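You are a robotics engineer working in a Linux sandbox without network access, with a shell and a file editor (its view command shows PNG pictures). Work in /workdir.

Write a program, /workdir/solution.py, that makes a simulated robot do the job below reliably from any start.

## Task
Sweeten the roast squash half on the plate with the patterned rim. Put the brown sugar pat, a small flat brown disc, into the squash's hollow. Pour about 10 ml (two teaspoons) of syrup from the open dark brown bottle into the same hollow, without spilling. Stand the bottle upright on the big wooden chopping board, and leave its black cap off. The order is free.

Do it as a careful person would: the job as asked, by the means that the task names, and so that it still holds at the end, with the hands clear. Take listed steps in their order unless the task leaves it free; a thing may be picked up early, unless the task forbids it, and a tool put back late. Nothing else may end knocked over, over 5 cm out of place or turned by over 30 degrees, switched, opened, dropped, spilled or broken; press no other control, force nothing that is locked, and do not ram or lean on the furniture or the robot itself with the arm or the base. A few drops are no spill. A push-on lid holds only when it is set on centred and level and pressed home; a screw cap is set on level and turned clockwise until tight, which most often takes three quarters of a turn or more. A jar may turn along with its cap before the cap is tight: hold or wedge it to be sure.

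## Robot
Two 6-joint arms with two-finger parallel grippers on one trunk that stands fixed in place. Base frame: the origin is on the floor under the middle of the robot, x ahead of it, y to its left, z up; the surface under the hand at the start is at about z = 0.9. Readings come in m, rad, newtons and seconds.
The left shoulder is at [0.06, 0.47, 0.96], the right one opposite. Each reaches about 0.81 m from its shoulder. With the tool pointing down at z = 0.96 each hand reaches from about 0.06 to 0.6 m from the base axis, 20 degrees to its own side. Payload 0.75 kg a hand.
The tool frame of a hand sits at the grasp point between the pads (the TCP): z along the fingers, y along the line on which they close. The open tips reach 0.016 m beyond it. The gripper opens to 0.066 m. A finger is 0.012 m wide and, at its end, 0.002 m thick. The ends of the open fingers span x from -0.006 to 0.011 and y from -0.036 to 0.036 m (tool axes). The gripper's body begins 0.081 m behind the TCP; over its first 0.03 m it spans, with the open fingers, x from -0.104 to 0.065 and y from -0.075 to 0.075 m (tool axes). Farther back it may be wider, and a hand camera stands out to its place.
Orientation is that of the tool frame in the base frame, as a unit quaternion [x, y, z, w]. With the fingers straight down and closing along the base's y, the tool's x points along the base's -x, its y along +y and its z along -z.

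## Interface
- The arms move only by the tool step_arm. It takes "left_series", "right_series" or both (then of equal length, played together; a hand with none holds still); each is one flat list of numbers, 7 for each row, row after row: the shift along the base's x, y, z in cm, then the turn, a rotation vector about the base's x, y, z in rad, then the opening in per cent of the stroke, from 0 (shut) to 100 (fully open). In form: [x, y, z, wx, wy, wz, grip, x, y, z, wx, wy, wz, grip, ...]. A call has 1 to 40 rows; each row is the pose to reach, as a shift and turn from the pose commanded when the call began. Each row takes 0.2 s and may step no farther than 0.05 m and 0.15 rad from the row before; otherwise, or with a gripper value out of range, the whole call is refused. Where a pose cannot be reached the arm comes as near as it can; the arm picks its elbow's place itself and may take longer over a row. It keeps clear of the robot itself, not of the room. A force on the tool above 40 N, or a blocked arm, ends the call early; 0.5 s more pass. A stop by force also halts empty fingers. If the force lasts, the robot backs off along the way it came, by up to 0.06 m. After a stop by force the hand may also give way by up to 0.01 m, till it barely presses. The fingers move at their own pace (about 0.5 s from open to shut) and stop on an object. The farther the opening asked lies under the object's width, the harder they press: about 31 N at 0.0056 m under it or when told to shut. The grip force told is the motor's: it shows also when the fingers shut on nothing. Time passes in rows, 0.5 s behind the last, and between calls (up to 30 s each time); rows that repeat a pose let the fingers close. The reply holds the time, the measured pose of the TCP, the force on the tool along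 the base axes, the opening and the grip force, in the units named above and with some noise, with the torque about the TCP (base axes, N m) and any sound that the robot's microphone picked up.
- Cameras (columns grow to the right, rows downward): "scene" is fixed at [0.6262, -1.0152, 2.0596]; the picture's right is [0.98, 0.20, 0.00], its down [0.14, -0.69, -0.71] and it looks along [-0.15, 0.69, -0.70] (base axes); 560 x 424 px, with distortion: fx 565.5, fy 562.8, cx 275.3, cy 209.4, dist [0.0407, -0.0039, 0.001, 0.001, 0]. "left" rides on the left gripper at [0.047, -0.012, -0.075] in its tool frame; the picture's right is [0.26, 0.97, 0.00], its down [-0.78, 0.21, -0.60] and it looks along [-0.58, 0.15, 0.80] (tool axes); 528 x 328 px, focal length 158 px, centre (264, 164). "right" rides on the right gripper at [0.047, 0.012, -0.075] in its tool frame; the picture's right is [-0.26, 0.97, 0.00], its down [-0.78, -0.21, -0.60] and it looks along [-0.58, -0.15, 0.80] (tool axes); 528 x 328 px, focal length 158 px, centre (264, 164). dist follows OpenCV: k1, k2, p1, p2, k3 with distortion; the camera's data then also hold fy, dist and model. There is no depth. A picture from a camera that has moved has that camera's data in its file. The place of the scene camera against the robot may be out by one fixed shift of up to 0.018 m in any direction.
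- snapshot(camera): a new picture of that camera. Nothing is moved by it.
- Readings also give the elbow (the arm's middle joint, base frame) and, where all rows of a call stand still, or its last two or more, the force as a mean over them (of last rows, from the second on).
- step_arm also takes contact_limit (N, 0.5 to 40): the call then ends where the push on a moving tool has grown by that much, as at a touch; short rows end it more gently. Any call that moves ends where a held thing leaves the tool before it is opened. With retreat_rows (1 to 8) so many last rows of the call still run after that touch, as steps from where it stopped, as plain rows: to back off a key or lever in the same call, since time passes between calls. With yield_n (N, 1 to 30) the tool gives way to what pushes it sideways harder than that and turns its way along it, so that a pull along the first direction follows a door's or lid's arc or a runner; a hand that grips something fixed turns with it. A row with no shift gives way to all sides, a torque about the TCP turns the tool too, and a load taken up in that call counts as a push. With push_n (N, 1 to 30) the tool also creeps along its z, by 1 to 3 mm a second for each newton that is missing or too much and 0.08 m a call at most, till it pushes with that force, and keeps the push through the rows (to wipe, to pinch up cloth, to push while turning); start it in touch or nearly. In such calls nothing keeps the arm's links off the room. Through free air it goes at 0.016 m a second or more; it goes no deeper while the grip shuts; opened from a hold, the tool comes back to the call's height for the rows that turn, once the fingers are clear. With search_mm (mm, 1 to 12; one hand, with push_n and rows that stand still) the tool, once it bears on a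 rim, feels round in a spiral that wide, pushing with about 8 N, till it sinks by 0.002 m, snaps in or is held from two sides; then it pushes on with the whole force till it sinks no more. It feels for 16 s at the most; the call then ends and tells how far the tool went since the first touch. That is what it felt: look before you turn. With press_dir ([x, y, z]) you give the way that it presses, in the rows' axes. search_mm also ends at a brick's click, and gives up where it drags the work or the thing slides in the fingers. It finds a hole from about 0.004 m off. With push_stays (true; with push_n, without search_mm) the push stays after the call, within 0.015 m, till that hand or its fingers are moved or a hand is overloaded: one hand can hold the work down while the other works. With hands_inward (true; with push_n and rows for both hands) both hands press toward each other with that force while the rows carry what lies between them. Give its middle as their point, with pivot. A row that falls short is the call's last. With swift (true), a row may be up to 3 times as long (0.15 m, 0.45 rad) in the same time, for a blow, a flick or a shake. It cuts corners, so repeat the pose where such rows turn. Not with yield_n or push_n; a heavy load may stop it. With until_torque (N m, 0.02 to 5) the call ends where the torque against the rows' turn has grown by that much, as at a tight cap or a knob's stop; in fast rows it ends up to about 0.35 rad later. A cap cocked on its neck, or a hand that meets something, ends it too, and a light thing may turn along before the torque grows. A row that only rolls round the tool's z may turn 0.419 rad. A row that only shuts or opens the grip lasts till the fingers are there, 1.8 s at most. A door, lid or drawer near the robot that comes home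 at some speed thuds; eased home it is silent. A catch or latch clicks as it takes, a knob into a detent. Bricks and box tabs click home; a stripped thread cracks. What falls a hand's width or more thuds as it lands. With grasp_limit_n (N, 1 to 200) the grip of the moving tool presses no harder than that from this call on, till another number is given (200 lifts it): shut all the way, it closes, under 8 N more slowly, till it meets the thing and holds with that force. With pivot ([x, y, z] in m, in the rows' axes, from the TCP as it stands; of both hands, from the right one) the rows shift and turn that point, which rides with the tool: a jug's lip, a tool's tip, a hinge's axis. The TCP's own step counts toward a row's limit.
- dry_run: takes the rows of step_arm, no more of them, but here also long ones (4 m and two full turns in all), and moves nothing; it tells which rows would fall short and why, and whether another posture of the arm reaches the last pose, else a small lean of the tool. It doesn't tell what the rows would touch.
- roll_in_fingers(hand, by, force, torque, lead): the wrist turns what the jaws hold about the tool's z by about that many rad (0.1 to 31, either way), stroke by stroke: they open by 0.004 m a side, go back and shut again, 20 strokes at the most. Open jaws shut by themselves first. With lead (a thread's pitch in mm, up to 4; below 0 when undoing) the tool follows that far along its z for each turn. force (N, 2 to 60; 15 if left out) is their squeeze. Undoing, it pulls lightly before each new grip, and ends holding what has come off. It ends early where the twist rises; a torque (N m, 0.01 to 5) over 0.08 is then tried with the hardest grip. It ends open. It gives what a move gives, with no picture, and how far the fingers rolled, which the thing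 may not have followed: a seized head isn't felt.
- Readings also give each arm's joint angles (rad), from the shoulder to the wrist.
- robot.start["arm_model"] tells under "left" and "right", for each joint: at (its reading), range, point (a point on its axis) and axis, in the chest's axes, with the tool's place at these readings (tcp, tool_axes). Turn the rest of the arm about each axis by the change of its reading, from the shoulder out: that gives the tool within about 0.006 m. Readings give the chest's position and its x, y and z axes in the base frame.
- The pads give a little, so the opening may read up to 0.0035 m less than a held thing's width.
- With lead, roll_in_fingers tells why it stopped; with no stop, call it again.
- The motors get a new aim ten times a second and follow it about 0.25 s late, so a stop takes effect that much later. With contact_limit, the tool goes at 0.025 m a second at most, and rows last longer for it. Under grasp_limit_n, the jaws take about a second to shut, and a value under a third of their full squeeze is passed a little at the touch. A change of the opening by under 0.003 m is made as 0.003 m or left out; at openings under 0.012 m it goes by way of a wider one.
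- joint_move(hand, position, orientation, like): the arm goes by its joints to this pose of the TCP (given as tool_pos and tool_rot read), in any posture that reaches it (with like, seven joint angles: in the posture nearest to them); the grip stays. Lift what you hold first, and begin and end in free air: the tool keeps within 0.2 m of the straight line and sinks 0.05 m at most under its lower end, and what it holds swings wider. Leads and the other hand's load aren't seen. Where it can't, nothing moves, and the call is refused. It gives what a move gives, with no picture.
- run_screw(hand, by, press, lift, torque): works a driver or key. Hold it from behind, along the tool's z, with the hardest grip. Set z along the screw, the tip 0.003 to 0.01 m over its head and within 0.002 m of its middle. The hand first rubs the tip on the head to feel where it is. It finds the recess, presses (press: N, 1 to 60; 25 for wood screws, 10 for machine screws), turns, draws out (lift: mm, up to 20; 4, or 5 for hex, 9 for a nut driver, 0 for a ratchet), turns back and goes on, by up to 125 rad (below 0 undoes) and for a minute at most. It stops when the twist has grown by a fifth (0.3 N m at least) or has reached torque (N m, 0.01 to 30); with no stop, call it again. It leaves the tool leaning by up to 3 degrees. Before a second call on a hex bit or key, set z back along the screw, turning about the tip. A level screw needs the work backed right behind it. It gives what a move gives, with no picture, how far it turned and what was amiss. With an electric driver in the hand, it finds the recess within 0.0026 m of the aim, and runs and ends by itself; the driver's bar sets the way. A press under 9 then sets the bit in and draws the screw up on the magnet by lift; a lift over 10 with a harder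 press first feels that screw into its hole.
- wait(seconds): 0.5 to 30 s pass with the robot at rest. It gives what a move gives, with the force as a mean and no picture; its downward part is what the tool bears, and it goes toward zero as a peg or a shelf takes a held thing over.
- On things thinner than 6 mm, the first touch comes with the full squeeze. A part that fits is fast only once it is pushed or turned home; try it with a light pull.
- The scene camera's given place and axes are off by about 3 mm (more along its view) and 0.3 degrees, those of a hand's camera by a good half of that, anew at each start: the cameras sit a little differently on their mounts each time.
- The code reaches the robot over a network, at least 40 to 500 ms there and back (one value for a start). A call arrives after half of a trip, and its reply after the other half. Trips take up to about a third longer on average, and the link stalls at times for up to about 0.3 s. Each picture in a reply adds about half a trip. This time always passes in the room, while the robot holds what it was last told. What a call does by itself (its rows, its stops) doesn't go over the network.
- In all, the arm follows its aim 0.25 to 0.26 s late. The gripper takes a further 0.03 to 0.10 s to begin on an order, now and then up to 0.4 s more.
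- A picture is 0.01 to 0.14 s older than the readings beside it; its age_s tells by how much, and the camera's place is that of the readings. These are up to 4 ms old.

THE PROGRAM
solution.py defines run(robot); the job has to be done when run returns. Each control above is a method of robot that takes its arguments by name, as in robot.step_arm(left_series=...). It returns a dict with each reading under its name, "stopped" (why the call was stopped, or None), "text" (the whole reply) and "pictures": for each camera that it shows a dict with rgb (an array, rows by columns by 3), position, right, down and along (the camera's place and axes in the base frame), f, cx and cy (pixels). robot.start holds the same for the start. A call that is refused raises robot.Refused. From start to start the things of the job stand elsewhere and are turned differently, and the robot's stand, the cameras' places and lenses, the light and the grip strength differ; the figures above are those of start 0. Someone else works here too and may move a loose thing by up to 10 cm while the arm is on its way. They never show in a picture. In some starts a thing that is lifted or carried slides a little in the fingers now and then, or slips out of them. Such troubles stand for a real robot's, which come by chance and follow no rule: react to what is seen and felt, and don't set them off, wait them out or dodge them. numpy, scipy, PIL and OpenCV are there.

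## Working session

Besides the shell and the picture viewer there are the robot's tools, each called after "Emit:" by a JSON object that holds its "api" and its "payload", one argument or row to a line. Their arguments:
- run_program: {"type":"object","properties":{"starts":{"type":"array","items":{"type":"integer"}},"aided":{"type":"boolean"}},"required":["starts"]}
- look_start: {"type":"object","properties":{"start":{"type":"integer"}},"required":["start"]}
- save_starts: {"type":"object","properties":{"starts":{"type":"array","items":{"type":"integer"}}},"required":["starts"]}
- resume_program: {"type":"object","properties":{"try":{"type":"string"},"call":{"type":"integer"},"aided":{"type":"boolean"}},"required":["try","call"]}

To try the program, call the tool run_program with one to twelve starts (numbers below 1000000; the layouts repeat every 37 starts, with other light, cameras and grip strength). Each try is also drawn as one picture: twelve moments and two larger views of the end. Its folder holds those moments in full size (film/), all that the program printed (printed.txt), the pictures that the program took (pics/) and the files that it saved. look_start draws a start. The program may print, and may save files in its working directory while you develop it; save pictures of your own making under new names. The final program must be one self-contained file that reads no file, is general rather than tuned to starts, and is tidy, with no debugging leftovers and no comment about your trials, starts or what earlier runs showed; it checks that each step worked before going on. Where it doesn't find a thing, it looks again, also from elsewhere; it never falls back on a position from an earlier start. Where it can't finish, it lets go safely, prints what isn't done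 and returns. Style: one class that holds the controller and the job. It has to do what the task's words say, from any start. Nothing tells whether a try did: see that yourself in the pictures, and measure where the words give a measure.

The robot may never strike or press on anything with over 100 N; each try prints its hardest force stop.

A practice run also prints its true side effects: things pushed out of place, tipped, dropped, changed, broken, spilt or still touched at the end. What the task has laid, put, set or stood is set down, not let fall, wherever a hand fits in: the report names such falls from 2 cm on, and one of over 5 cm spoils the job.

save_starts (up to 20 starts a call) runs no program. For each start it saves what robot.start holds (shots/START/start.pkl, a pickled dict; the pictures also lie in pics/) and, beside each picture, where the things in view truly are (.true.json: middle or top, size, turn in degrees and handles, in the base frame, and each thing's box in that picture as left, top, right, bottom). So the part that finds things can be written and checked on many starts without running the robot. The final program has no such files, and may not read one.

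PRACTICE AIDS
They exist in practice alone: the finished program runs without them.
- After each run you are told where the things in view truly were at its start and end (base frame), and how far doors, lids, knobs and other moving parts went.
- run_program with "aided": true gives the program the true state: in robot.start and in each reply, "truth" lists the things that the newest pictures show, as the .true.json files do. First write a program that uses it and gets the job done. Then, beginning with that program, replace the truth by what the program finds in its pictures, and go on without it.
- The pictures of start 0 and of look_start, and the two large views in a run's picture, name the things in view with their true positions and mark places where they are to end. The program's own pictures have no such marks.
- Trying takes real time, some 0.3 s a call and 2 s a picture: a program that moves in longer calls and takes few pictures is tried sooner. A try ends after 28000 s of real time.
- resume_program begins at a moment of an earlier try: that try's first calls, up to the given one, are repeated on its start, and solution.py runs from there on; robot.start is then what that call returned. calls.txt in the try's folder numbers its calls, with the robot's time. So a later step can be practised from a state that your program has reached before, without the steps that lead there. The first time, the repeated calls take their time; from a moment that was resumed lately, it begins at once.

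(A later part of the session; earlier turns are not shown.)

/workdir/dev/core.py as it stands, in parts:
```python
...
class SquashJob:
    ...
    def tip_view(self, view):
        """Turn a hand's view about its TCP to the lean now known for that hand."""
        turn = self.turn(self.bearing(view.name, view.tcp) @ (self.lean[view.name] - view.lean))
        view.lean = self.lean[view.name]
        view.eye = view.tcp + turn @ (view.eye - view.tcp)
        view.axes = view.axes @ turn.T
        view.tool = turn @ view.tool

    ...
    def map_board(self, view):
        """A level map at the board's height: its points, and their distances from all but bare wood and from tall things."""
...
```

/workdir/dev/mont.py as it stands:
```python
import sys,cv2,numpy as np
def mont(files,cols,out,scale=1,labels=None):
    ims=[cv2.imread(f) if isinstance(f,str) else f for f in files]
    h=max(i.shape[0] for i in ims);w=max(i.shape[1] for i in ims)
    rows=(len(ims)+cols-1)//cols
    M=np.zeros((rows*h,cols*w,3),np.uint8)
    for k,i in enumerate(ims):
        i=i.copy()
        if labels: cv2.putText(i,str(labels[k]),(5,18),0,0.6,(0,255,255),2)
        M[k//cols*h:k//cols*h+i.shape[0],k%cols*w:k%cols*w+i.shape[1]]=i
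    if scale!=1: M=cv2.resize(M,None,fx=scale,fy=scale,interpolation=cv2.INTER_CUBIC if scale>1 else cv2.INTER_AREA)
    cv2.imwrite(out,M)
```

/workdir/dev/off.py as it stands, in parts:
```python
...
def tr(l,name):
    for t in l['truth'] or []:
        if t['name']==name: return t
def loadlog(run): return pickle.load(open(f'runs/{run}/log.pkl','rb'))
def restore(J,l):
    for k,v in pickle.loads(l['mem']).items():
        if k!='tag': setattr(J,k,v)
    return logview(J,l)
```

Emit:
{"api": "run_program", "payload": {
  "starts": [76,77,41,83,84,85,86,87],
  "aided": true
}}

```text
start 76: the program ran to its end; ended at 214 s after 166 calls; force stops 0; side effects: none; picture: runs/056_start76/film.png
truly, at the start (base frame, m): brown sugar pat middle [0.28, -0.336, 0.905], turned 69.0 degrees; squash top [0.41, -0.05, 0.919], turned -90.0 degrees; maple syrup bottle middle [0.484, 0.22, 0.975], turned -1.0 degrees; roast squash half middle [0.406, -0.057, 0.927], turned -90.0 degrees; butcher block board middle [0.774, 0.483, 0.919], turned -90.0 degrees; patterned plate middle [0.41, -0.05, 0.913], turned -90.0 degrees; syrup bottle cap middle [0.45, 0.3, 0.909], turned -90.0 degrees; steel vanilla cup middle [0.615, 0.232, 0.953], turned -90.0 degrees; cinnamon stick middle [0.603, 0.387, 0.942], turned -148.0 degrees; mug middle [0.66, -0.11, 0.947], turned 110.0 degrees
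truly, at the end (base frame, m): squash top [0.405, -0.052, 0.919], turned -89.0 degrees; maple syrup bottle middle [0.708, 0.511, 1.013], turned 29.0 degrees; roast squash half middle [0.402, -0.059, 0.927], turned -89.0 degrees; butcher block board middle [0.774, 0.483, 0.919], turned -90.0 degrees; syrup bottle cap middle [0.45, 0.3, 0.909], turned -90.0 degrees; spice grater middle [0.576, 0.575, 0.947], turned -93.0 degrees; cinnamon stick middle [0.603, 0.387, 0.942], turned -148.0 degrees; top baking cabinet drawer middle [0.477, -0.42, 0.779], slid to 0.0 (shut 0.0, open 0.475); steel vanilla cup middle [0.615, 0.232, 0.953], turned -90.0 degrees; patterned plate middle [0.41, -0.05, 0.913], turned -90.0 degrees
truly, parts that move: top baking cabinet drawer slides from 0 (shut) to 475 (open) mm: 0 at the start, 0 to 0 on the way, 0 at the end; dial turns from 0 (shut) to 355 (open) degrees: 0 at the start, 0 to 0 on the way, 0 at the end; mill crank turns from 0 (shut) to 360 (open) degrees: 0 at the start, 0 to 0 on the way, 0 at the end; pepper mill plunger slides from 0 (shut) to 16 (open) mm: -0 at the start, -0 to -0 on the way, -0 at the end

start 77: the program ran to its end; ended at 258 s after 171 calls; force stops 0; side effects: none; picture: runs/056_start77/film.png
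truly, at the start (base frame, m): brown sugar pat middle [0.259, -0.376, 0.905], turned -138.0 degrees; squash top [0.41, -0.15, 0.919], turned -90.0 degrees; maple syrup bottle middle [0.378, 0.108, 0.975], turned 90.0 degrees; roast squash half middle [0.406, -0.157, 0.927], turned -90.0 degrees; butcher block board middle [0.782, 0.398, 0.919], turned 85.0 degrees; patterned plate middle [0.41, -0.15, 0.913], turned -90.0 degrees; syrup bottle cap middle [0.45, 0.2, 0.909], turned -90.0 degrees; sign card middle [0.595, 0.271, 0.938], turned 84.0 degrees; pepper mill plunger middle [0.587, 0.428, 1.13], slid to -0.0 (shut 0.0, open 0.016)
truly, at the end (base frame, m): squash top [0.41, -0.15, 0.919], turned -90.0 degrees; maple syrup bottle middle [0.679, 0.263, 1.013], turned 124.0 degrees; roast squash half middle [0.406, -0.157, 0.927], turned -90.0 degrees; butcher block board middle [0.782, 0.398, 0.919], turned 85.0 degrees; pepper mill plunger middle [0.587, 0.428, 1.13], slid to -0.0 (shut 0.0, open 0.016); pepper mill barrel middle [0.587, 0.428, 1.064], turned 85.0 degrees; steel pepper mill middle [0.587, 0.428, 0.982], turned 85.0 degrees; mill crank middle [0.656, 0.387, 1.061], turned to -0.3 degrees (shut 0.0, open 360.0); patterned plate middle [0.41, -0.15, 0.913], turned -90.0 degrees; mill hatch middle [0.672, 0.402, 1.016], turned to 0.0 degrees (shut 0.0, open 40.0); chrome crank mill middle [0.658, 0.422, 0.995], turned 35.0 degrees; syrup bottle cap middle [0.45, 0.2, 0.909], turned -90.0 degrees; sign card middle [0.595, 0.271, 0.938], turned 84.0 degrees; top baking cabinet drawer middle [0.477, -0.52, 0.779], slid to 0.0 (shut 0.0, open 0.475); cinnamon stick middle [0.613, 0.674, 0.942], turned 79.0 degrees; cinnamon stick middle [0.631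, 0.67, 0.942], turned 84.0 degrees
truly, parts that move: pepper mill plunger slides from 0 (shut) to 16 (open) mm: -0 at the start, -0 to -0 on the way, -0 at the end; mill crank turns from 0 (shut) to 360 (open) degrees: 0 at the start, -0.3 to 0 on the way, -0.3 at the end; mill hatch turns from 0 (shut) to 40 (open) degrees: 0 at the start, 0 to 0 on the way, 0 at the end; top baking cabinet drawer slides from 0 (shut) to 475 (open) mm: 0 at the start, 0 to 0 on the way, 0 at the end; second baking cabinet drawer slides from 0 (shut) to 475 (open) mm: 0 at the start, 0 to 0 on the way, 0 at the end; dial turns from 0 (shut) to 355 (open) degrees: 0 at the start, 0 to 0 on the way, 0 at the end; kitchen scale tare button slides from 0 (shut) to 2 (open) mm: -0 at the start, -0 to -0 on the way, -0 at the end

start 41: the program ran to its end; ended at 227 s after 172 calls; force stops 0; side effects: none; picture: runs/056_start41/film.png
truly, at the start (base frame, m): brown sugar pat middle [0.359, -0.332, 0.905], turned 38.0 degrees; squash top [0.41, -0.15, 0.919], turned -90.0 degrees; maple syrup bottle middle [0.44, 0.113, 0.975], turned -136.0 degrees; roast squash half middle [0.406, -0.157, 0.927], turned -90.0 degrees; butcher block board middle [0.774, 0.383, 0.919], turned -90.0 degrees; patterned plate middle [0.41, -0.15, 0.913], turned -90.0 degrees; syrup bottle cap middle [0.45, 0.2, 0.909], turned -90.0 degrees; steel vanilla cup middle [0.615, 0.132, 0.953], turned -90.0 degrees; cinnamon stick middle [0.603, 0.287, 0.942], turned -148.0 degrees
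truly, at the end (base frame, m): squash top [0.41, -0.15, 0.919], turned -90.0 degrees; maple syrup bottle middle [0.713, 0.42, 1.013], turned -101.0 degrees; roast squash half middle [0.406, -0.157, 0.927], turned -90.0 degrees; butcher block board middle [0.774, 0.383, 0.919], turned -90.0 degrees; spice grater middle [0.576, 0.475, 0.947], turned -93.0 degrees; patterned plate middle [0.41, -0.15, 0.913], turned -90.0 degrees; cinnamon stick middle [0.603, 0.287, 0.942], turned -148.0 degrees; syrup bottle cap middle [0.45, 0.2, 0.909], turned -90.0 degrees
truly, parts that move: top baking cabinet drawer slides from 0 (shut) to 475 (open) mm: 0 at the start, 0 to 0 on the way, 0 at the end; second baking cabinet drawer slides from 0 (shut) to 475 (open) mm: 0 at the start, 0 to 0 on the way, 0 at the end; dial turns from 0 (shut) to 355 (open) degrees: 0 at the start, 0 to 0 on the way, 0 at the end; kitchen scale tare button slides from 0 (shut) to 2 (open) mm: -0 at the start, -0 to -0 on the way, -0 at the end; mill crank turns from 0 (shut) to 360 (open) degrees: 0 at the start, 0 to 0 on the way, 0 at the end; pepper mill plunger slides from 0 (shut) to 16 (open) mm: -0 at the start, -0 to -0 on the way, -0 at the end

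start 83: the program ran to its end; ended at 218 s after 171 calls; force stops 0; side effects: none; picture: runs/056_start83/film.png
truly, at the start (base frame, m): brown sugar pat middle [0.366, -0.347, 0.905], turned -93.0 degrees; squash top [0.41, -0.1, 0.919], turned -90.0 degrees; maple syrup bottle middle [0.367, 0.224, 0.975], turned 51.0 degrees; roast squash half middle [0.406, -0.107, 0.927], turned -90.0 degrees; butcher block board middle [0.774, 0.433, 0.919], turned -90.0 degrees; patterned plate middle [0.41, -0.1, 0.913], turned -90.0 degrees; syrup bottle cap middle [0.45, 0.25, 0.909], turned -90.0 degrees; steel vanilla cup middle [0.615, 0.182, 0.953], turned -90.0 degrees
truly, at the end (base frame, m): squash top [0.408, -0.101, 0.919], turned -89.0 degrees; maple syrup bottle middle [0.705, 0.469, 1.013], turned 89.0 degrees; roast squash half middle [0.404, -0.108, 0.927], turned -89.0 degrees; butcher block board middle [0.774, 0.433, 0.919], turned -90.0 degrees; spice grater middle [0.576, 0.525, 0.947], turned -95.0 degrees; syrup bottle cap middle [0.45, 0.25, 0.909], turned -90.0 degrees; cinnamon stick middle [0.603, 0.337, 0.942], turned -148.0 degrees; patterned plate middle [0.41, -0.1, 0.913], turned -90.0 degrees
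truly, parts that move: top baking cabinet drawer slides from 0 (shut) to 475 (open) mm: 0 at the start, 0 to 0 on the way, 0 at the end; second baking cabinet drawer slides from 0 (shut) to 475 (open) mm: 0 at the start, 0 to 0 on the way, 0 at the end; dial turns from 0 (shut) to 355 (open) degrees: 0 at the start, 0 to 0 on the way, 0 at the end; kitchen scale tare button slides from 0 (shut) to 2 (open) mm: -0 at the start, -0 to -0 on the way, -0 at the end; mill crank turns from 0 (shut) to 360 (open) degrees: 0 at the start, 0 to 0 on the way, 0 at the end; pepper mill plunger slides from 0 (shut) to 16 (open) mm: -0 at the start, -0 to -0 on the way, -0 at the end

start 84: the program ran to its end; ended at 251 s after 175 calls; force stops 0; side effects: none; picture: runs/056_start84/film.png
truly, at the start (base frame, m): brown sugar pat middle [0.497, -0.253, 0.905], turned -150.0 degrees; squash top [0.41, -0.05, 0.919], turned -90.0 degrees; maple syrup bottle middle [0.434, 0.199, 0.975], turned 38.0 degrees; roast squash half middle [0.406, -0.057, 0.927], turned -90.0 degrees; butcher block board middle [0.774, 0.483, 0.919], turned -90.0 degrees; patterned plate middle [0.41, -0.05, 0.913], turned -90.0 degrees; syrup bottle cap middle [0.45, 0.3, 0.909], turned -90.0 degrees; steel vanilla cup middle [0.615, 0.232, 0.953], turned -90.0 degrees; cinnamon stick middle [0.603, 0.387, 0.942], turned -148.0 degrees; mug middle [0.66, -0.11, 0.947], turned 110.0 degrees
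truly, at the end (base frame, m): squash top [0.41, -0.05, 0.919], turned -90.0 degrees; maple syrup bottle middle [0.699, 0.51, 1.013], turned 77.0 degrees; roast squash half middle [0.406, -0.057, 0.927], turned -90.0 degrees; butcher block board middle [0.774, 0.483, 0.919], turned -90.0 degrees; syrup bottle cap middle [0.45, 0.3, 0.909], turned -90.0 degrees; spice grater middle [0.577, 0.575, 0.947], turned -103.0 degrees; cinnamon stick middle [0.603, 0.387, 0.942], turned -148.0 degrees; steel vanilla cup middle [0.615, 0.232, 0.953], turned -90.0 degrees; patterned plate middle [0.41, -0.05, 0.913], turned -90.0 degrees
truly, parts that move: top baking cabinet drawer slides from 0 (shut) to 475 (open) mm: 0 at the start, 0 to 0 on the way, 0 at the end; toaster oven door turns from 0 (shut) to 88 (open) degrees: -0 at the start, -0 to -0 on the way, -0 at the end; kettle switch turns from 0 (shut) to 14 (open) degrees: 0 at the start, 0 to 0 on the way, 0 at the end; dial turns from 0 (shut) to 355 (open) degrees: 0 at the start, 0 to 0 on the way, 0 at the end; mill crank turns from 0 (shut) to 360 (open) degrees: 0 at the start, 0 to 0 on the way, 0 at the end; pepper mill plunger slides from 0 (shut) to 16 (open) mm: -0 at the start, -0 to -0 on the way, -0 at the end

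start 85: the program ran to its end; ended at 244 s after 172 calls; force stops 0; side effects: none; picture: runs/056_start85/film.png
truly, at the start (base frame, m): brown sugar pat middle [0.331, -0.325, 0.905], turned -87.0 degrees; squash top [0.41, -0.1, 0.919], turned -90.0 degrees; maple syrup bottle middle [0.387, 0.111, 0.975], turned -24.0 degrees; roast squash half middle [0.406, -0.107, 0.927], turned -90.0 degrees; butcher block board middle [0.809, 0.446, 0.919], turned 87.0 degrees; patterned plate middle [0.41, -0.1, 0.913], turned -90.0 degrees; syrup bottle cap middle [0.45, 0.25, 0.909], turned -90.0 degrees; mug middle [0.66, -0.16, 0.947], turned 110.0 degrees
truly, at the end (base frame, m): squash top [0.41, -0.1, 0.919], turned -90.0 degrees; maple syrup bottle middle [0.723, 0.267, 1.013], turned 6.0 degrees; roast squash half middle [0.406, -0.107, 0.927], turned -90.0 degrees; butcher block board middle [0.809, 0.446, 0.919], turned 87.0 degrees; pepper mill plunger middle [0.613, 0.47, 1.13], slid to -0.0 (shut 0.0, open 0.016); pepper mill barrel middle [0.613, 0.47, 1.064], turned 87.0 degrees; mill crank middle [0.656, 0.437, 1.061], turned to 0.0 degrees (shut 0.0, open 360.0); steel pepper mill middle [0.613, 0.47, 0.982], turned 87.0 degrees; mill hatch middle [0.677, 0.443, 1.016], turned to 0.0 degrees (shut 0.0, open 40.0); syrup bottle cap middle [0.45, 0.25, 0.909], turned -90.0 degrees; chrome crank mill middle [0.673, 0.467, 0.995], turned 9.0 degrees; patterned plate middle [0.41, -0.1, 0.913], turned -90.0 degrees; sign card middle [0.626, 0.313, 0.938], turned 86.0 degrees; top baking cabinet drawer middle [0.477, -0.47, 0.779], slid to 0.0 (shut 0.0, open 0.475)
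truly, parts that move: pepper mill plunger slides from 0 (shut) to 16 (open) mm: -0 at the start, -0 to -0 on the way, -0 at the end; mill crank turns from 0 (shut) to 360 (open) degrees: 0 at the start, 0 to 0 on the way, 0 at the end; mill hatch turns from 0 (shut) to 40 (open) degrees: 0 at the start, 0 to 0 on the way, 0 at the end; top baking cabinet drawer slides from 0 (shut) to 475 (open) mm: 0 at the start, 0 to 0 on the way, 0 at the end; dial turns from 0 (shut) to 355 (open) degrees: 0 at the start, 0 to 0 on the way, 0 at the end; kitchen scale tare button slides from 0 (shut) to 2 (open) mm: -0 at the start, -0 to -0 on the way, -0 at the end

start 86: the program ran to its end; ended at 198 s after 173 calls; force stops 0; side effects: none; picture: runs/056_start86/film.png
truly, at the start (base frame, m): brown sugar pat middle [0.284, -0.262, 0.905], turned 104.0 degrees; squash top [0.41, -0.05, 0.919], turned -90.0 degrees; maple syrup bottle middle [0.432, 0.229, 0.975], turned -173.0 degrees; roast squash half middle [0.406, -0.057, 0.927], turned -90.0 degrees; butcher block board middle [0.803, 0.495, 0.919], turned 4.0 degrees; patterned plate middle [0.41, -0.05, 0.913], turned -90.0 degrees; syrup bottle cap middle [0.45, 0.3, 0.909], turned -90.0 degrees; mug middle [0.66, -0.11, 0.947], turned 110.0 degrees
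truly, at the end (base frame, m): squash top [0.408, -0.05, 0.919], turned -91.0 degrees; maple syrup bottle middle [0.574, 0.45, 1.013], turned -146.0 degrees; roast squash half middle [0.404, -0.057, 0.927], turned -91.0 degrees; butcher block board middle [0.803, 0.495, 0.919], turned 4.0 degrees; syrup bottle cap middle [0.45, 0.3, 0.909], turned -90.0 degrees; patterned plate middle [0.41, -0.05, 0.913], turned -90.0 degrees; sign card middle [0.649, 0.661, 0.938], turned 3.0 degrees
truly, parts that move: top baking cabinet drawer slides from 0 (shut) to 475 (open) mm: 0 at the start, 0 to 0 on the way, 0 at the end; dial turns from 0 (shut) to 355 (open) degrees: 0 at the start, 0 to 0 on the way, 0 at the end; kitchen scale tare button slides from 0 (shut) to 2 (open) mm: -0 at the start, -0 to -0 on the way, -0 at the end; mill hatch turns from 0 (shut) to 40 (open) degrees: 0 at the start, 0 to 0 on the way, 0 at the end; mill crank turns from 0 (shut) to 360 (open) degrees: 0 at the start, 0 to 0 on the way, 0 at the end; pepper mill plunger slides from 0 (shut) to 16 (open) mm: -0 at the start, -0 to -0 on the way, -0 at the end

start 87: the program ran to its end; ended at 211 s after 169 calls; force stops 0; side effects: none; picture: runs/056_start87/film.png
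truly, at the start (base frame, m): brown sugar pat middle [0.486, -0.265, 0.905], turned 72.0 degrees; squash top [0.41, -0.05, 0.919], turned -90.0 degrees; maple syrup bottle middle [0.371, 0.22, 0.975], turned -165.0 degrees; roast squash half middle [0.406, -0.057, 0.927], turned -90.0 degrees; butcher block board middle [0.787, 0.448, 0.919], turned 180.0 degrees; patterned plate middle [0.41, -0.05, 0.913], turned -90.0 degrees; syrup bottle cap middle [0.45, 0.3, 0.909], turned -90.0 degrees; cinnamon stick middle [0.525, 0.257, 0.942], turned 174.0 degrees; cinnamon stick middle [0.528, 0.276, 0.942], turned 179.0 degrees; cinnamon stick middle [0.531, 0.295, 0.942], turned -176.0 degrees; whole nutmeg middle [0.529, 0.356, 0.949], turned 168.0 degrees; nutmeg dish middle [0.529, 0.368, 0.949], turned 180.0 degrees; whole nutmeg middle [0.529, 0.38, 0.949], turned -172.0 degrees; tasting spoon middle [0.532, 0.493, 0.945], turned -87.0 degrees; mug middle [0.66, -0.11, 0.947], turned 110.0 degrees
truly, at the end (base frame, m): squash top [0.408, -0.051, 0.919], turned -90.0 degrees; maple syrup bottle middle [0.661, 0.454, 1.013], turned -126.0 degrees; roast squash half middle [0.404, -0.058, 0.927], turned -90.0 degrees; butcher block board middle [0.787, 0.448, 0.919], turned 180.0 degrees; tasting spoon middle [0.532, 0.493, 0.945], turned -87.0 degrees; whole nutmeg middle [0.529, 0.38, 0.949], turned -172.0 degrees; nutmeg dish middle [0.529, 0.368, 0.949], turned 180.0 degrees; whole nutmeg middle [0.529, 0.356, 0.949], turned 168.0 degrees; steel vanilla cup middle [0.537, 0.608, 0.953], turned 180.0 degrees; syrup bottle cap middle [0.45, 0.3, 0.909], turned -90.0 degrees; cinnamon stick middle [0.531, 0.295, 0.942], turned -176.0 degrees; cinnamon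 stick middle [0.528, 0.276, 0.942], turned 179.0 degrees; cinnamon stick middle [0.525, 0.257, 0.942], turned 174.0 degrees; patterned plate middle [0.41, -0.05, 0.913], turned -90.0 degrees; cinnamon stick middle [0.691, 0.62, 0.942], turned 122.0 degrees
truly, parts that move: top baking cabinet drawer slides from 0 (shut) to 475 (open) mm: 0 at the start, 0 to 0 on the way, 0 at the end; dial turns from 0 (shut) to 355 (open) degrees: 0 at the start, 0 to 0 on the way, 0 at the end; pepper mill plunger slides from 0 (shut) to 16 (open) mm: -0 at the start, -0 to -0 on the way, -0 at the end; mill crank turns from 0 (shut) to 360 (open) degrees: 0 at the start, 0 to 0 on the way, 0 at the end
```

```bash
cd /workdir; python3 dev/rp.py 056 | grep -v "^  pat\|^  down" ; cat > dev/mv.py <<'EOF'
from off import *
d,name=sys.argv[1],sys.argv[2]
L=pickle.load(open(f'runs/{d}/log.pkl','rb')); last=None
for l in L:
    t=tr(l,name)
    if t:
        v=(np.round(t['centre'],3).tolist(),t.get('yaw'))
        if v!=last: print(l['tag'],l['call'],l['t'],l['cam'],v,t.get('size'))
        last=v; ll=l
        if l['t']>150: print('   ',l['tag'],l['call'],l['t'],l['cam'])
EOF
python3 dev/mv.py 056_start77 "chrome crank mill"; python3 dev/mv.py 056_start84 "spice grater"
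```

```text
== runs/056_start41 
  pour 88.2:0.6 89.3:2.3 90.0:4.4 90.5:6.0 91.3:8.8 | noise [-0.34] => ['8.8575']
  shut ['0.0172 2.7'] patspot ['1.9509'] spot ['[0.712 0.422 0.938] 0.1104 0.1808 0.6538'] stands ['[0.719  0.4268 0.9433] [0.712 0.422 0.938]']
  lip-hollow [ -0.  -0. 136.] tilt 79 79.6 lean [ 4.1 -0.4  0. ] aim ['[ 0.008 -0.0137 0.0002', '[ 0.0058 -0.0115 0.0024']
  maxforce [(26, '147l'), (26, '145l')] stops []
== runs/056_start76 
  pour 91.3:0.6 92.7:2.5 93.3:4.3 94.0:6.3 94.5:8.9 | noise [-0.21] => ['8.9791']
  shut ['0.0161 6.8'] patspot ['1.9538'] spot ['[0.708 0.506 0.938] 0.1096 0.188 0.649'] stands ['[0.7122 0.5074 0.9378] [0.708 0.506 0.938]']
  lip-hollow [ -3.   2. 139.] tilt 83 82.7 lean [-0.8  0.7  0. ] aim ['[ 0.0048 -0.0042 0.002 ', '[-0.0032 -0.0056 0.0055']
  maxforce [(23, '135l'), (24, '141l')] stops []
== runs/056_start77 
  pour 89.8:0.6 90.9:2.9 91.3:4.4 92.1:6.4 92.7:9.0 | noise [-0.42] => ['8.9015']
  shut ['0.0167 5.7'] patspot ['1.9063'] spot ['[0.68  0.266 0.938] 0.04 0.1095 0.6527'] stands ['[0.6856 0.2685 0.9365] [0.68  0.266 0.938]']
  lip-hollow [ -2.  -1. 141.] tilt 81 80.9 lean [3.1 0.7 0. ] aim ['[ 0.0122 -0.0034 -0.007 ', '[ 0.0101 -0.0005 -0.004 ']
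  maxforce [(25, '144l'), (26, '141l')] stops []
== runs/056_start83 
  pour 89.5:2.6 90.0:4.2 90.7:6.5 91.1:8.7 | noise [-0.16] => ['8.5841']
  shut ['0.0185 4.3'] patspot ['1.8135'] spot ['[0.704 0.454 0.938] 0.108 0.1776 0.6442'] stands ['[0.71   0.4622 0.9349] [0.704 0.454 0.938]']
  lip-hollow [ -6.  -3. 141.] tilt 79 79.1 lean [-1.8  1.5  0. ] aim ['[-0.0044 -0.0048 0.0007', '[-0.013 -0.0085 0.0036']
  maxforce [(22, '18r'), (24, '115l')] stops []
== runs/056_start84 
  pour 91.5:1.3 92.3:3.0 93.0:5.2 93.4:7.6 93.8:9.7 | noise [-0.43] => ['9.5967']
  shut ['0.0163 5.9'] patspot ['1.8462'] spot ['[0.7   0.498 0.938] 0.1072 0.1768 0.6406'] stands ['[0.7036 0.5025 0.9355] [0.7   0.498 0.938]']
  lip-hollow [ -7.  -1. 145.] tilt 82 82.1 lean [-2.6  0.6  0. ] aim ['[-0.0116 0.0049 -0.0031', '[-0.0175 0.0036 0.0007']
  maxforce [(23, '33r'), (24, '31r')] stops []
== runs/056_start85 
  pour 89.8:0.9 90.7:2.5 91.4:4.8 91.8:7.0 92.3:8.9 | noise [-0.55] => ['8.8344']
  shut ['0.0184 5.2'] patspot ['1.7939'] spot ['[0.724 0.262 0.938] 0.0688 0.1386 0.6958'] stands ['[0.7261 0.2578 0.9383] [0.724 0.262 0.938]']
  lip-hollow [ -4.   2. 144.] tilt 80 80.0 lean [-4.9 -1.4  0. ] aim ['[-0.0086 0.001 0.0007', '[-0.0119 0.0044 0.0046']
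  maxforce [(29, '145l'), (30, '144l')] stops []
== runs/056_start86 
  pour 86.5:0.8 87.6:2.6 88.3:4.6 88.8:6.8 89.3:9.2 | noise [-0.18] => ['9.2999']
  shut ['0.0182 6.0'] patspot ['1.9388'] spot ['[0.576 0.454 0.938] 0.0839 0.1431 0.5162'] stands ['[0.5796 0.4483 0.9333] [0.576 0.454 0.938]']
  lip-hollow [ -1. -10. 140.] tilt 78 77.4 lean [-3.4  1.4  0. ] aim ['[ 0.027 -0.0219 0.0074', '[ 0.0258 -0.0184 0.0127']
  maxforce [(25, '36r'), (25, '34r')] stops []
== runs/056_start87 
  pour 88.0:0.5 89.3:2.3 90.0:3.7 90.8:6.0 91.2:8.4 90.7:10.0 | noise [-0.31] => ['10.1186']
  shut ['0.018 3.5'] patspot ['1.9478'] spot ['[0.66  0.466 0.938] 0.1127 0.187 0.6'] stands ['[0.6666 0.4606 0.9445] [0.66  0.466 0.938]']
  lip-hollow [  3.   2. 144.] tilt 79 79.1 lean [ 2.4 -1.5  0. ] aim ['[ 0.0081 0.0123 -0.0061', '[ 0.0086 0.0218 -0.0054']
  maxforce [(18, '83l'), (22, '38r')] stops []
1get_ready 1 2.1 right ([0.647, 0.423, 0.995], 7.0) [0.051, 0.051, 0.115]
    60put_bottle_away 133 199.1 scene
    61check_bottle 137 205.7 left
62check_bottle 143 216.9 left ([0.658, 0.422, 0.995], 35.0) [0.051, 0.051, 0.115]
    62check_bottle 143 216.9 left
    63stand_bottle 168 251.0 left
1get_ready 1 1.9 right ([0.577, 0.575, 0.947], -93.0) [0.268, 0.073, 0.019]
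    65put_bottle_away 141 200.5 scene
    66check_bottle 144 207.0 left
    67check_bottle 148 213.8 left
68stand_bottle 172 245.2 left ([0.577, 0.575, 0.947], -103.0) [0.268, 0.073, 0.019]
    68stand_bottle 172 245.2 left
```

```bash
cd /workdir; sed -n '/^13[3-9] /p;/^14[0-6] /p' runs/056_start77/moves.txt; echo; sed -n '/^14[4-9] /p;/^1[5-7][0-9] /p' runs/056_start84/moves.txt; cat dev/show.py; python3 dev/show.py 3 1 056_start77:60,61,62,63 056_start84:67,68
```

```text
134 201.9 step_arm l move 6 [0.351 0.223 1.052] [12.0, -8.3, -0.5] [ 0.71 -0.44  2.38 -0.04  0.13  0.11] 0.0508 
135 202.9 step_arm l nudge 1 [0.35  0.223 1.052] [0.7, 0.0, 4.6] [ 0.71 -0.44  2.39 -0.04  0.1   0.11] 0.0508 
136 205.7 step_arm l move 9 [0.422 0.35  1.035] [-11.1, 2.9, -5.9] [ 0.32 -0.41  2.41  0.01  0.1   0.05] 0.0508 
138 212.5 step_arm l move 19 [0.695 0.261 1.036] [-21.7, 6.3, -5.9] [ 0.32  0.52  1.23 -0.01  0.35  0.07] 0.0508 
139 213.6 step_arm l nudge 1 [0.695 0.26  1.034] [-11.0, 3.0, -5.7] [ 0.32  0.52  1.23 -0.    0.36  0.06] 0.0508 
140 214.6 step_arm l nudge 1 [0.694 0.261 1.033] [14.9, -6.0, -1.1] [ 0.32  0.52  1.23 -0.    0.36  0.06] 0.0508 
141 215.7 step_arm l nudge 1 [0.694 0.262 1.031] [24.8, -8.7, -1.9] [ 0.32  0.52  1.24 -0.    0.36  0.06] 0.0508 
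142 216.9 step_arm l nudge 1 [0.694 0.266 1.037] [21.1, -6.1, -4.5] [0.31 0.51 1.24 0.   0.35 0.06] 0.0508 
144 218.7 step_arm l nudge 2 [0.693 0.266 1.034] [24.6, -6.7, -1.1] [ 0.31  0.51  1.25 -0.01  0.34  0.08] 0.0508 
145 220.0 step_arm l nudge 2 [0.691 0.264 1.03 ] [22.4, -8.2, -1.0] [ 0.32  0.51  1.26 -0.    0.34  0.06] 0.0508 
146 221.2 step_arm l nudge 2 [0.69  0.263 1.029] [5.0, -1.1, -6.2] [0.32 0.51 1.27 0.01 0.34 0.05] 0.0508 

145 211.9 step_arm l move 18 [0.706 0.501 1.034] [-19.8, 0.2, -5.9] [-0.05  0.44  1.38 -0.02  0.26 -0.04] 0.0536 
146 212.8 step_arm l nudge 1 [0.706 0.499 1.033] [-16.9, -1.4, -6.9] [-0.04  0.44  1.38  0.01  0.27 -0.06] 0.0536 
147 213.8 step_arm l nudge 1 [0.706 0.498 1.034] [0.2, -0.4, -2.0] [-0.04  0.44  1.38  0.02  0.27 -0.07] 0.0536 
149 215.6 step_arm l nudge 2 [0.706 0.498 1.032] [9.6, 0.2, 1.9] [-0.04  0.44  1.39  0.02  0.25 -0.07] 0.0536 
150 216.7 step_arm l nudge 2 [0.705 0.498 1.026] [9.0, 0.4, 1.8] [-0.04  0.44  1.41  0.02  0.23 -0.07] 0.0536 
151 217.9 step_arm l nudge 2 [0.704 0.497 1.023] [6.2, 0.5, 2.4] [-0.04  0.44  1.42  0.02  0.21 -0.08] 0.0536 
152 219.3 step_arm l nudge 2 [0.704 0.498 1.021] [3.5, -1.1, 4.3] [-0.04  0.44  1.44  0.03  0.19 -0.08] 0.0536 
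153 220.5 step_arm l nudge 2 [0.703 0.498 1.013] [-0.3, 1.5, 3.5] [-0.04  0.45  1.44  0.01  0.18 -0.06] 0.0536 
154 221.8 step_arm l nudge 2 [0.704 0.498 1.006] [3.2, 0.7, 5.4] [-0.04  0.46  1.45 -0.01  0.17 -0.04] 0.0536 
155 222.9 step_arm l nudge 2 [0.705 0.498 1.   ] [2.3, -0.4, 5.2] [-0.04  0.47  1.46 -0.01  0.15 -0.04] 0.0536 
156 224.1 step_arm l nudge 2 [0.704 0.498 0.996] [-5.0, 0.7, 0.8] [-0.04  0.48  1.46 -0.02  0.15 -0.03] 0.0536 
157 225.2 step_arm l nudge 2 [0.704 0.497 0.994] [3.7, -0.9, 4.8] [-0.04  0.48  1.47  0.01  0.14 -0.06] 0.0536 
158 226.4 step_arm l nudge 2 [0.703 0.497 0.991] [4.3, 0.8, 3.8] [-0.04  0.48  1.47  0.    0.13 -0.06] 0.0536 
159 227.6 step_arm l nudge 2 [0.704 0.497 0.987] [1.6, -2.0, 3.0] [-0.04  0.48  1.47  0.01  0.13 -0.06] 0.0536 
160 228.8 step_arm l nudge 2 [0.704 0.498 0.986] [2.7, 1.2, 4.7] [-0.04  0.48  1.48 -0.02  0.11 -0.03] 0.0536 
161 230.0 step_arm l nudge 2 [0.704 0.498 0.985] [-3.8, -1.2, 4.8] [-0.04  0.49  1.48 -0.01  0.11 -0.04] 0.0536 
162 231.2 step_arm l nudge 2 [0.705 0.497 0.985] [2.0, -0.7, 5.5] [-0.04  0.49  1.48 -0.    0.09 -0.04] 0.0538 
163 232.4 step_arm l nudge 2 [0.705 0.498 0.984] [3.8, 0.8, 8.4] [-0.04  0.49  1.48 -0.01  0.09 -0.04] 0.0536 
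164 233.6 step_arm l nudge 2 [0.706 0.497 0.984] [-2.3, -1.2, 5.1] [-0.04  0.49  1.49  0.02  0.07 -0.06] 0.0536 
165 234.8 step_arm l nudge 2 [0.706 0.497 0.984] [-6.1, -0.8, 8.6] [-0.04  0.49  1.49  0.06  0.07 -0.1 ] 0.0536 
166 236.1 step_arm l nudge 2 [0.706 0.498 0.984] [2.0, -0.5, 10.3] [-0.04  0.49  1.49  0.05  0.07 -0.09] 0.0536 
167 237.0 step_arm l nudge 1 [0.706 0.497 0.984] [-6.0, -0.2, 3.5] [-0.04  0.49  1.49  0.05  0.07 -0.09] 0.0536 
168 238.6 step_arm l set_grip 3 [0.705 0.498 0.98 ] [-1.3, 0.8, 3.2] [-0.04  0.5   1.49  0.    0.08 -0.05] 0.0658 
169 242.4 step_arm l move 15 [0.627 0.494 0.998] [15.7, 0.3, -1.8] [-0.04  0.24  1.81 -0.06  0.06  0.01] 0.0658 
170 243.4 step_arm l nudge 1 [0.625 0.493 1.013] [9.0, 0.1, -5.0] [-0.04  0.21  1.81  0.    0.06 -0.05] 0.0658 
171 245.2 step_arm l move 5 [0.58  0.492 1.066] [0.7, 0.2, -7.8] [-0.04  0.08  1.66  0.    0.62 -0.07] 0.0658 
173 248.4 step_arm l move 9 [0.394 0.485 1.15 ] [10.0, -2.0, 5.5] [-0.04 -0.56  2.    0.    0.88 -0.07] 0.0658 
174 249.4 step_arm l nudge 1 [0.388 0.486 1.134] [8.1, 2.7, 7.9] [-0.05 -0.57  2.05  0.    0.87 -0.07] 0.0658 
175 250.8 step_arm l move 3 [0.349 0.47  1.193] [1.5, 2.2, -7.6] [-0.   -0.67  1.91  0.    1.09 -0.01] 0.0658 
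import sys; sys.path.insert(0,'dev')
from mont import *
import pickle,glob
# usage: show.py cols scale RUN:ids RUN:ids ...
ims=[];lab=[]
for a in sys.argv[3:]:
    r,_,ids=a.partition(':'); L=pickle.load(open(glob.glob(f'runs/{r}*')[0]+'/log.pkl','rb')) if not glob.glob(f'runs/{r}') else pickle.load(open(f'runs/{r}/log.pkl','rb'))
    sel=[]
    for t in (ids.split(',') if ids else [f'0-{len(L)-1}']):
        if t[0].isdigit():
            lo,_,hi=t.partition('-'); sel+=list(range(int(lo),int(hi or lo)+1))
        else: sel+=[i for i,l in enumerate(L) if t in l['tag']]
    for i in sel:
        if i<len(L): ims.append(np.ascontiguousarray(L[i]['pic']['rgb'][:,:,::-1])); lab.append(r.split('start')[-1]+':'+L[i]['tag'])
h=min(i.shape[0] for i in ims)
ims=[i if i.shape[0]==h else cv2.resize(i,None,fx=h/i.shape[0],fy=h/i.shape[0],interpolation=cv2.INTER_AREA) for i in ims]
mont(ims,int(sys.argv[1]),'dev/m0.png',scale=float(sys.argv[2]),labels=lab)
```

View /workdir/dev/m0.png

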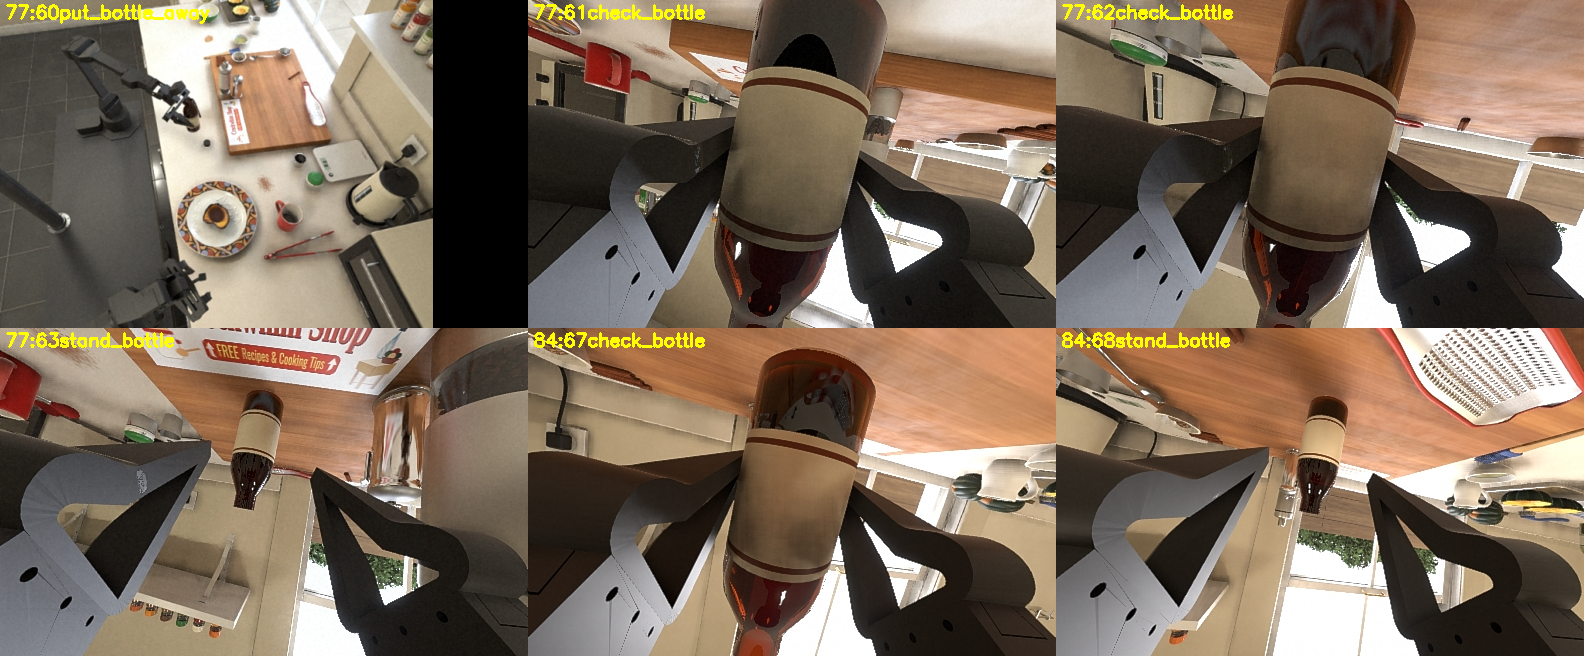

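```bash
cd /workdir; cat dev/off.py; cat > dev/bs.py <<'EOF'
from off import *
import glob
seen={}
for d in sorted(glob.glob('runs/05[2356]_start*'),key=lambda d:int(d.split('start')[1])%37):
    L=pickle.load(open(d+'/log.pkl','rb')); T={}
    for l in L:
        for t in l['truth'] or []:
            k=(t['name'],tuple(np.round(np.array(t.get('centre') or t.get('top'))[:2]/0.03).astype(int))) if t['name'] in('cinnamon stick','whole nutmeg') else t['name']
            T.setdefault(k,t)
    b=T['butcher block board']; s=int(d.split('start')[1])
    N=[l for l in open(d+'/notes.txt') if 'boardspot' in l]
    print(s%37,d[5:],np.round(b['centre'][:2],3),b['yaw'],b['size'],N[-1].split('boardspot')[1].strip())
    if s in(77,84):
        a=np.radians(b['yaw']); R=np.array([[np.cos(a),np.sin(a)],[-np.sin(a),np.cos(a)]])
        for k,t in T.items():
            c=np.array(t.get('centre') or t.get('top')); p=R@(c[:2]-b['centre'][:2])
            if abs(p).max()<0.33 and c[2]>0.93: print('     ',t['name'],np.round(p,3),c[2],t.get('size'),t.get('yaw') and round(t['yaw']-b['yaw']))
EOF
python3 dev/bs.py
```

```text
import sys,pickle,json,os,time; sys.path.insert(0,'dev')
from types import SimpleNamespace
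import numpy as np, cv2
from mont import mont
from vis import draw
import core
from core import *
np.set_printoptions(suppress=True,linewidth=200)
def start(i):
    s=pickle.load(open(f'shots/{i}/start.pkl','rb')); T={}
    for c in ['scene','left','right']:
        for t in json.load(open(f'shots/{i}/pics/000_{c}.true.json'))['things']: T[t['name']]=t
    return s,T
def job(i):
    s,T=start(i); J=SquashJob(SimpleNamespace(start=s))
    for h in('left','right'): J.calibrate_lens(J.view(h,s['pictures'][h]))
    return J,s,T
def foot(t): return np.r_[t['centre'][:2],t['foot_top_z'][0]]
def logview(J,l):
    J.state=l['last']; return J.view(l['cam'],l['pic'])
def crop(im,uv,k,w=200):
    c=((uv.max(0)+uv.min(0))/2*k).astype(int); p=cv2.copyMakeBorder(im,w,w,w,w,0); c=np.clip(c,0,[im.shape[1],im.shape[0]]); return p[c[1]:c[1]+2*w,c[0]:c[0]+2*w]
def pr(*a): print('    ',*[x if isinstance(x,str) else np.round(x,4) for x in a])
def tr(l,name):
    for t in l['truth'] or []:
        if t['name']==name: return t
def loadlog(run): return pickle.load(open(f'runs/{run}/log.pkl','rb'))
def restore(J,l):
    for k,v in pickle.loads(l['mem']).items():
        if k!='tag': setattr(J,k,v)
    return logview(J,l)
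0 055_start74 [0.774 0.433] -90.0 [0.61, 0.456, 0.038] [0.712 0.47  0.938] 0.1111 0.184 0.652
1 055_start75 [0.774 0.433] -90.0 [0.61, 0.456, 0.038] [0.704 0.458 0.938] 0.1088 0.1792 0.6441
2 056_start76 [0.774 0.483] -90.0 [0.61, 0.456, 0.038] [0.708 0.506 0.938] 0.1096 0.188 0.649
2 055_start76 [0.774 0.483] -90.0 [0.61, 0.456, 0.038] [0.704 0.51  0.938] 0.1088 0.1808 0.6452
3 055_start77 [0.782 0.398] 85.0 [0.61, 0.456, 0.038] [0.688 0.254 0.938] 0.0479 0.1186 0.6641
      sign card [-0.143  0.175] 0.938 [0.26, 0.086, 0.0] -1
      pepper mill plunger [0.013 0.197] 1.13 None None
      pepper mill barrel [0.013 0.197] 1.064 [0.055, 0.055, 0.111] 0
      mill crank [-0.017  0.153] 1.061 None None
      steel pepper mill [0.013 0.197] 0.982 [0.049, 0.049, 0.088] 0
      mill hatch [-0.011  0.132] 1.016 None None
      chrome crank mill [0.013 0.137] 0.995 [0.051, 0.051, 0.115] -78
      cinnamon stick [0.26  0.192] 0.942 [0.078, 0.013, 0.008] -6
      cinnamon stick [0.258 0.174] 0.942 [0.074, 0.013, 0.008] -1
      spice grater [-0.092 -0.198] 0.947 [0.268, 0.073, 0.019] -3
      cinnamon stick [ 0.096 -0.171] 0.942 [0.078, 0.013, 0.008] -58
3 056_start77 [0.782 0.398] 85.0 [0.61, 0.456, 0.038] [0.68  0.266 0.938] 0.04 0.1095 0.6527
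      sign card [-0.143  0.175] 0.938 [0.26, 0.086, 0.0] -1
      pepper mill plunger [0.013 0.197] 1.13 None None
      pepper mill barrel [0.013 0.197] 1.064 [0.055, 0.055, 0.111] 0
      mill crank [-0.017  0.153] 1.061 None None
      steel pepper mill [0.013 0.197] 0.982 [0.049, 0.049, 0.088] 0
      mill hatch [-0.011  0.132] 1.016 None None
      chrome crank mill [0.013 0.137] 0.995 [0.051, 0.051, 0.115] -78
      cinnamon stick [0.26  0.192] 0.942 [0.078, 0.013, 0.008] -6
      cinnamon stick [0.258 0.174] 0.942 [0.074, 0.013, 0.008] -1
      cinnamon stick [0.254 0.155] 0.942 [0.07, 0.013, 0.008] 4
      spice grater [-0.092 -0.198] 0.947 [0.268, 0.073, 0.019] -3
      cinnamon stick [ 0.096 -0.171] 0.942 [0.078, 0.013, 0.008] -58
4 055_start41 [0.774 0.383] -90.0 [0.61, 0.456, 0.038] [0.708 0.422 0.938] 0.1064 0.18 0.6498
4 052_start41 [0.774 0.383] -90.0 [0.61, 0.456, 0.038] [0.712 0.422 0.938] 0.1095 0.1816 0.6538
4 056_start41 [0.774 0.383] -90.0 [0.61, 0.456, 0.038] [0.712 0.422 0.938] 0.1104 0.1808 0.6538
5 052_start42 [0.739 0.483] 91.0 [0.61, 0.456, 0.038] [0.672 0.282 0.938] 0.08 0.148 0.6402
6 052_start43 [0.77  0.447] 93.0 [0.61, 0.456, 0.038] [0.684 0.59  0.938] 0.0448 0.1042 0.6354
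6 055_start80 [0.77  0.447] 93.0 [0.61, 0.456, 0.038] [0.608 0.582 0.938] 0.044 0.1099 0.5593
7 052_start44 [0.774 0.483] -90.0 [0.61, 0.456, 0.038] [0.7   0.478 0.938] 0.1072 0.1768 0.64
7 055_start81 [0.774 0.483] -90.0 [0.61, 0.456, 0.038] [0.724 0.654 0.938] 0.096 0.1678 0.689
8 052_start45 [0.774 0.483] -90.0 [0.61, 0.456, 0.038] [0.688 0.514 0.938] 0.1024 0.1727 0.6295
8 055_start82 [0.774 0.483] -90.0 [0.61, 0.456, 0.038] [0.692 0.506 0.938] 0.104 0.1752 0.633
9 056_start83 [0.774 0.433] -90.0 [0.61, 0.456, 0.038] [0.704 0.454 0.938] 0.108 0.1776 0.6442
9 053_start46 [0.774 0.433] -90.0 [0.61, 0.456, 0.038] [0.684 0.454 0.938] 0.1 0.1704 0.6242
10 056_start84 [0.774 0.483] -90.0 [0.61, 0.456, 0.038] [0.7   0.498 0.938] 0.1072 0.1768 0.6406
      steel vanilla cup [ 0.251 -0.159] 0.953 [0.061, 0.059, 0.031] 0
      cinnamon stick [ 0.096 -0.171] 0.942 [0.078, 0.013, 0.008] -58
      spice grater [-0.092 -0.197] 0.947 [0.268, 0.073, 0.019] -3
      tasting spoon [ 0.255 -0.044] 0.945 [0.14, 0.029, 0.014] 93
      whole nutmeg [0.258 0.069] 0.949 [0.026, 0.02, 0.019] 8
      nutmeg dish [0.258 0.081] 0.949 [0.075, 0.073, 0.023] 0
      chrome crank mill [0.014 0.137] 0.995 [0.051, 0.051, 0.115] -78
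      mill crank [-0.017  0.153] 1.061 None None
      sign card [-0.142  0.176] 0.938 [0.26, 0.086, 0.0] -1
      whole nutmeg [0.258 0.093] 0.949 [0.026, 0.02, 0.019] -12
      cinnamon stick [0.255 0.154] 0.942 [0.07, 0.013, 0.008] 4
      pepper mill barrel [0.013 0.198] 1.064 [0.055, 0.055, 0.111] 0
      pepper mill plunger [0.013 0.198] 1.13 None None
10 053_start47 [0.774 0.483] -90.0 [0.61, 0.456, 0.038] [0.696 0.518 0.938] 0.1039 0.1744 0.6378
11 056_start85 [0.809 0.446] 87.0 [0.61, 0.456, 0.038] [0.724 0.262 0.938] 0.0688 0.1386 0.6958
11 053_start48 [0.809 0.446] 87.0 [0.61, 0.456, 0.038] [0.612 0.586 0.938] 0.0408 0.1077 0.5641
12 056_start86 [0.803 0.495] 4.0 [0.61, 0.456, 0.038] [0.576 0.454 0.938] 0.0839 0.1431 0.5162
12 053_start49 [0.803 0.495] 4.0 [0.61, 0.456, 0.038] [0.568 0.45  0.938] 0.0848 0.1429 0.5084
13 056_start87 [0.787 0.448] 180.0 [0.61, 0.456, 0.038] [0.66  0.466 0.938] 0.1127 0.187 0.6
13 053_start50 [0.787 0.448] 180.0 [0.61, 0.456, 0.038] [0.648 0.45  0.938] 0.1032 0.1734 0.5883
14 053_start51 [0.774 0.533] -90.0 [0.61, 0.456, 0.038] [0.688 0.53  0.938] 0.096 0.1655 0.6309
15 053_start52 [0.819 0.409] 176.0 [0.61, 0.456, 0.038] [0.7   0.45  0.938] 0.1103 0.1829 0.6403
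16 053_start53 [0.774 0.483] -90.0 [0.61, 0.456, 0.038] [0.712 0.498 0.938] 0.1112 0.1824 0.6526
17 053_start54 [0.774 0.533] -90.0 [0.61, 0.456, 0.038] [0.688 0.426 0.938] 0.0695 0.1396 0.6295
18 052_start55 [0.774 0.383] -90.0 [0.61, 0.456, 0.038] [0.712 0.454 0.938] 0.0959 0.1664 0.6522
19 053_start56 [0.774 0.483] -90.0 [0.61, 0.456, 0.038] [0.7   0.482 0.938] 0.1079 0.176 0.6401
```

```bash
cd /workdir; cat > dev/bs2.py <<'EOF'
from off import *
import glob
# cache maps of all logged surveys
C=[]
for d in sorted(glob.glob('runs/05[23456]_start*'),key=lambda d:int(d.split('start')[1])%37):
    L=pickle.load(open(d+'/log.pkl','rb')); T={}
    for l in L:
        for t in l['truth'] or []: T.setdefault(t['name'],t)
    sv=[l for l in L if l['tag'].endswith('survey_board')]; cb=[l for l in L if l['tag'].endswith('check_bottle')]; sc=[l for l in L if l['tag'].endswith('put_bottle_away')]
    if not(sv and cb and sc): continue
    J=SquashJob.__new__(SquashJob); v=restore(J,sv[-1]); restore(J,cb[0]); J.tip_view(v)
    b=J.map_board(v); s=J.map_board(restore(J,sc[0]))
    C.append((d[5:],T['butcher block board'],b,s.bare))
pickle.dump(C,open('dev/maps.pkl','wb')); print(len(C))
ims=[]
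for d in ['056_start77','055_start80','056_start85','052_start42']:
    L=loadlog(d); im=np.ascontiguousarray([l for l in L if l['tag'].endswith('survey_board')][-1]['pic']['rgb'][::-1,::-1,::-1]); ims.append(im)
mont(ims,2,'dev/m0.png',scale=1.5)
EOF
python3 dev/bs2.py
```

```text
38
```

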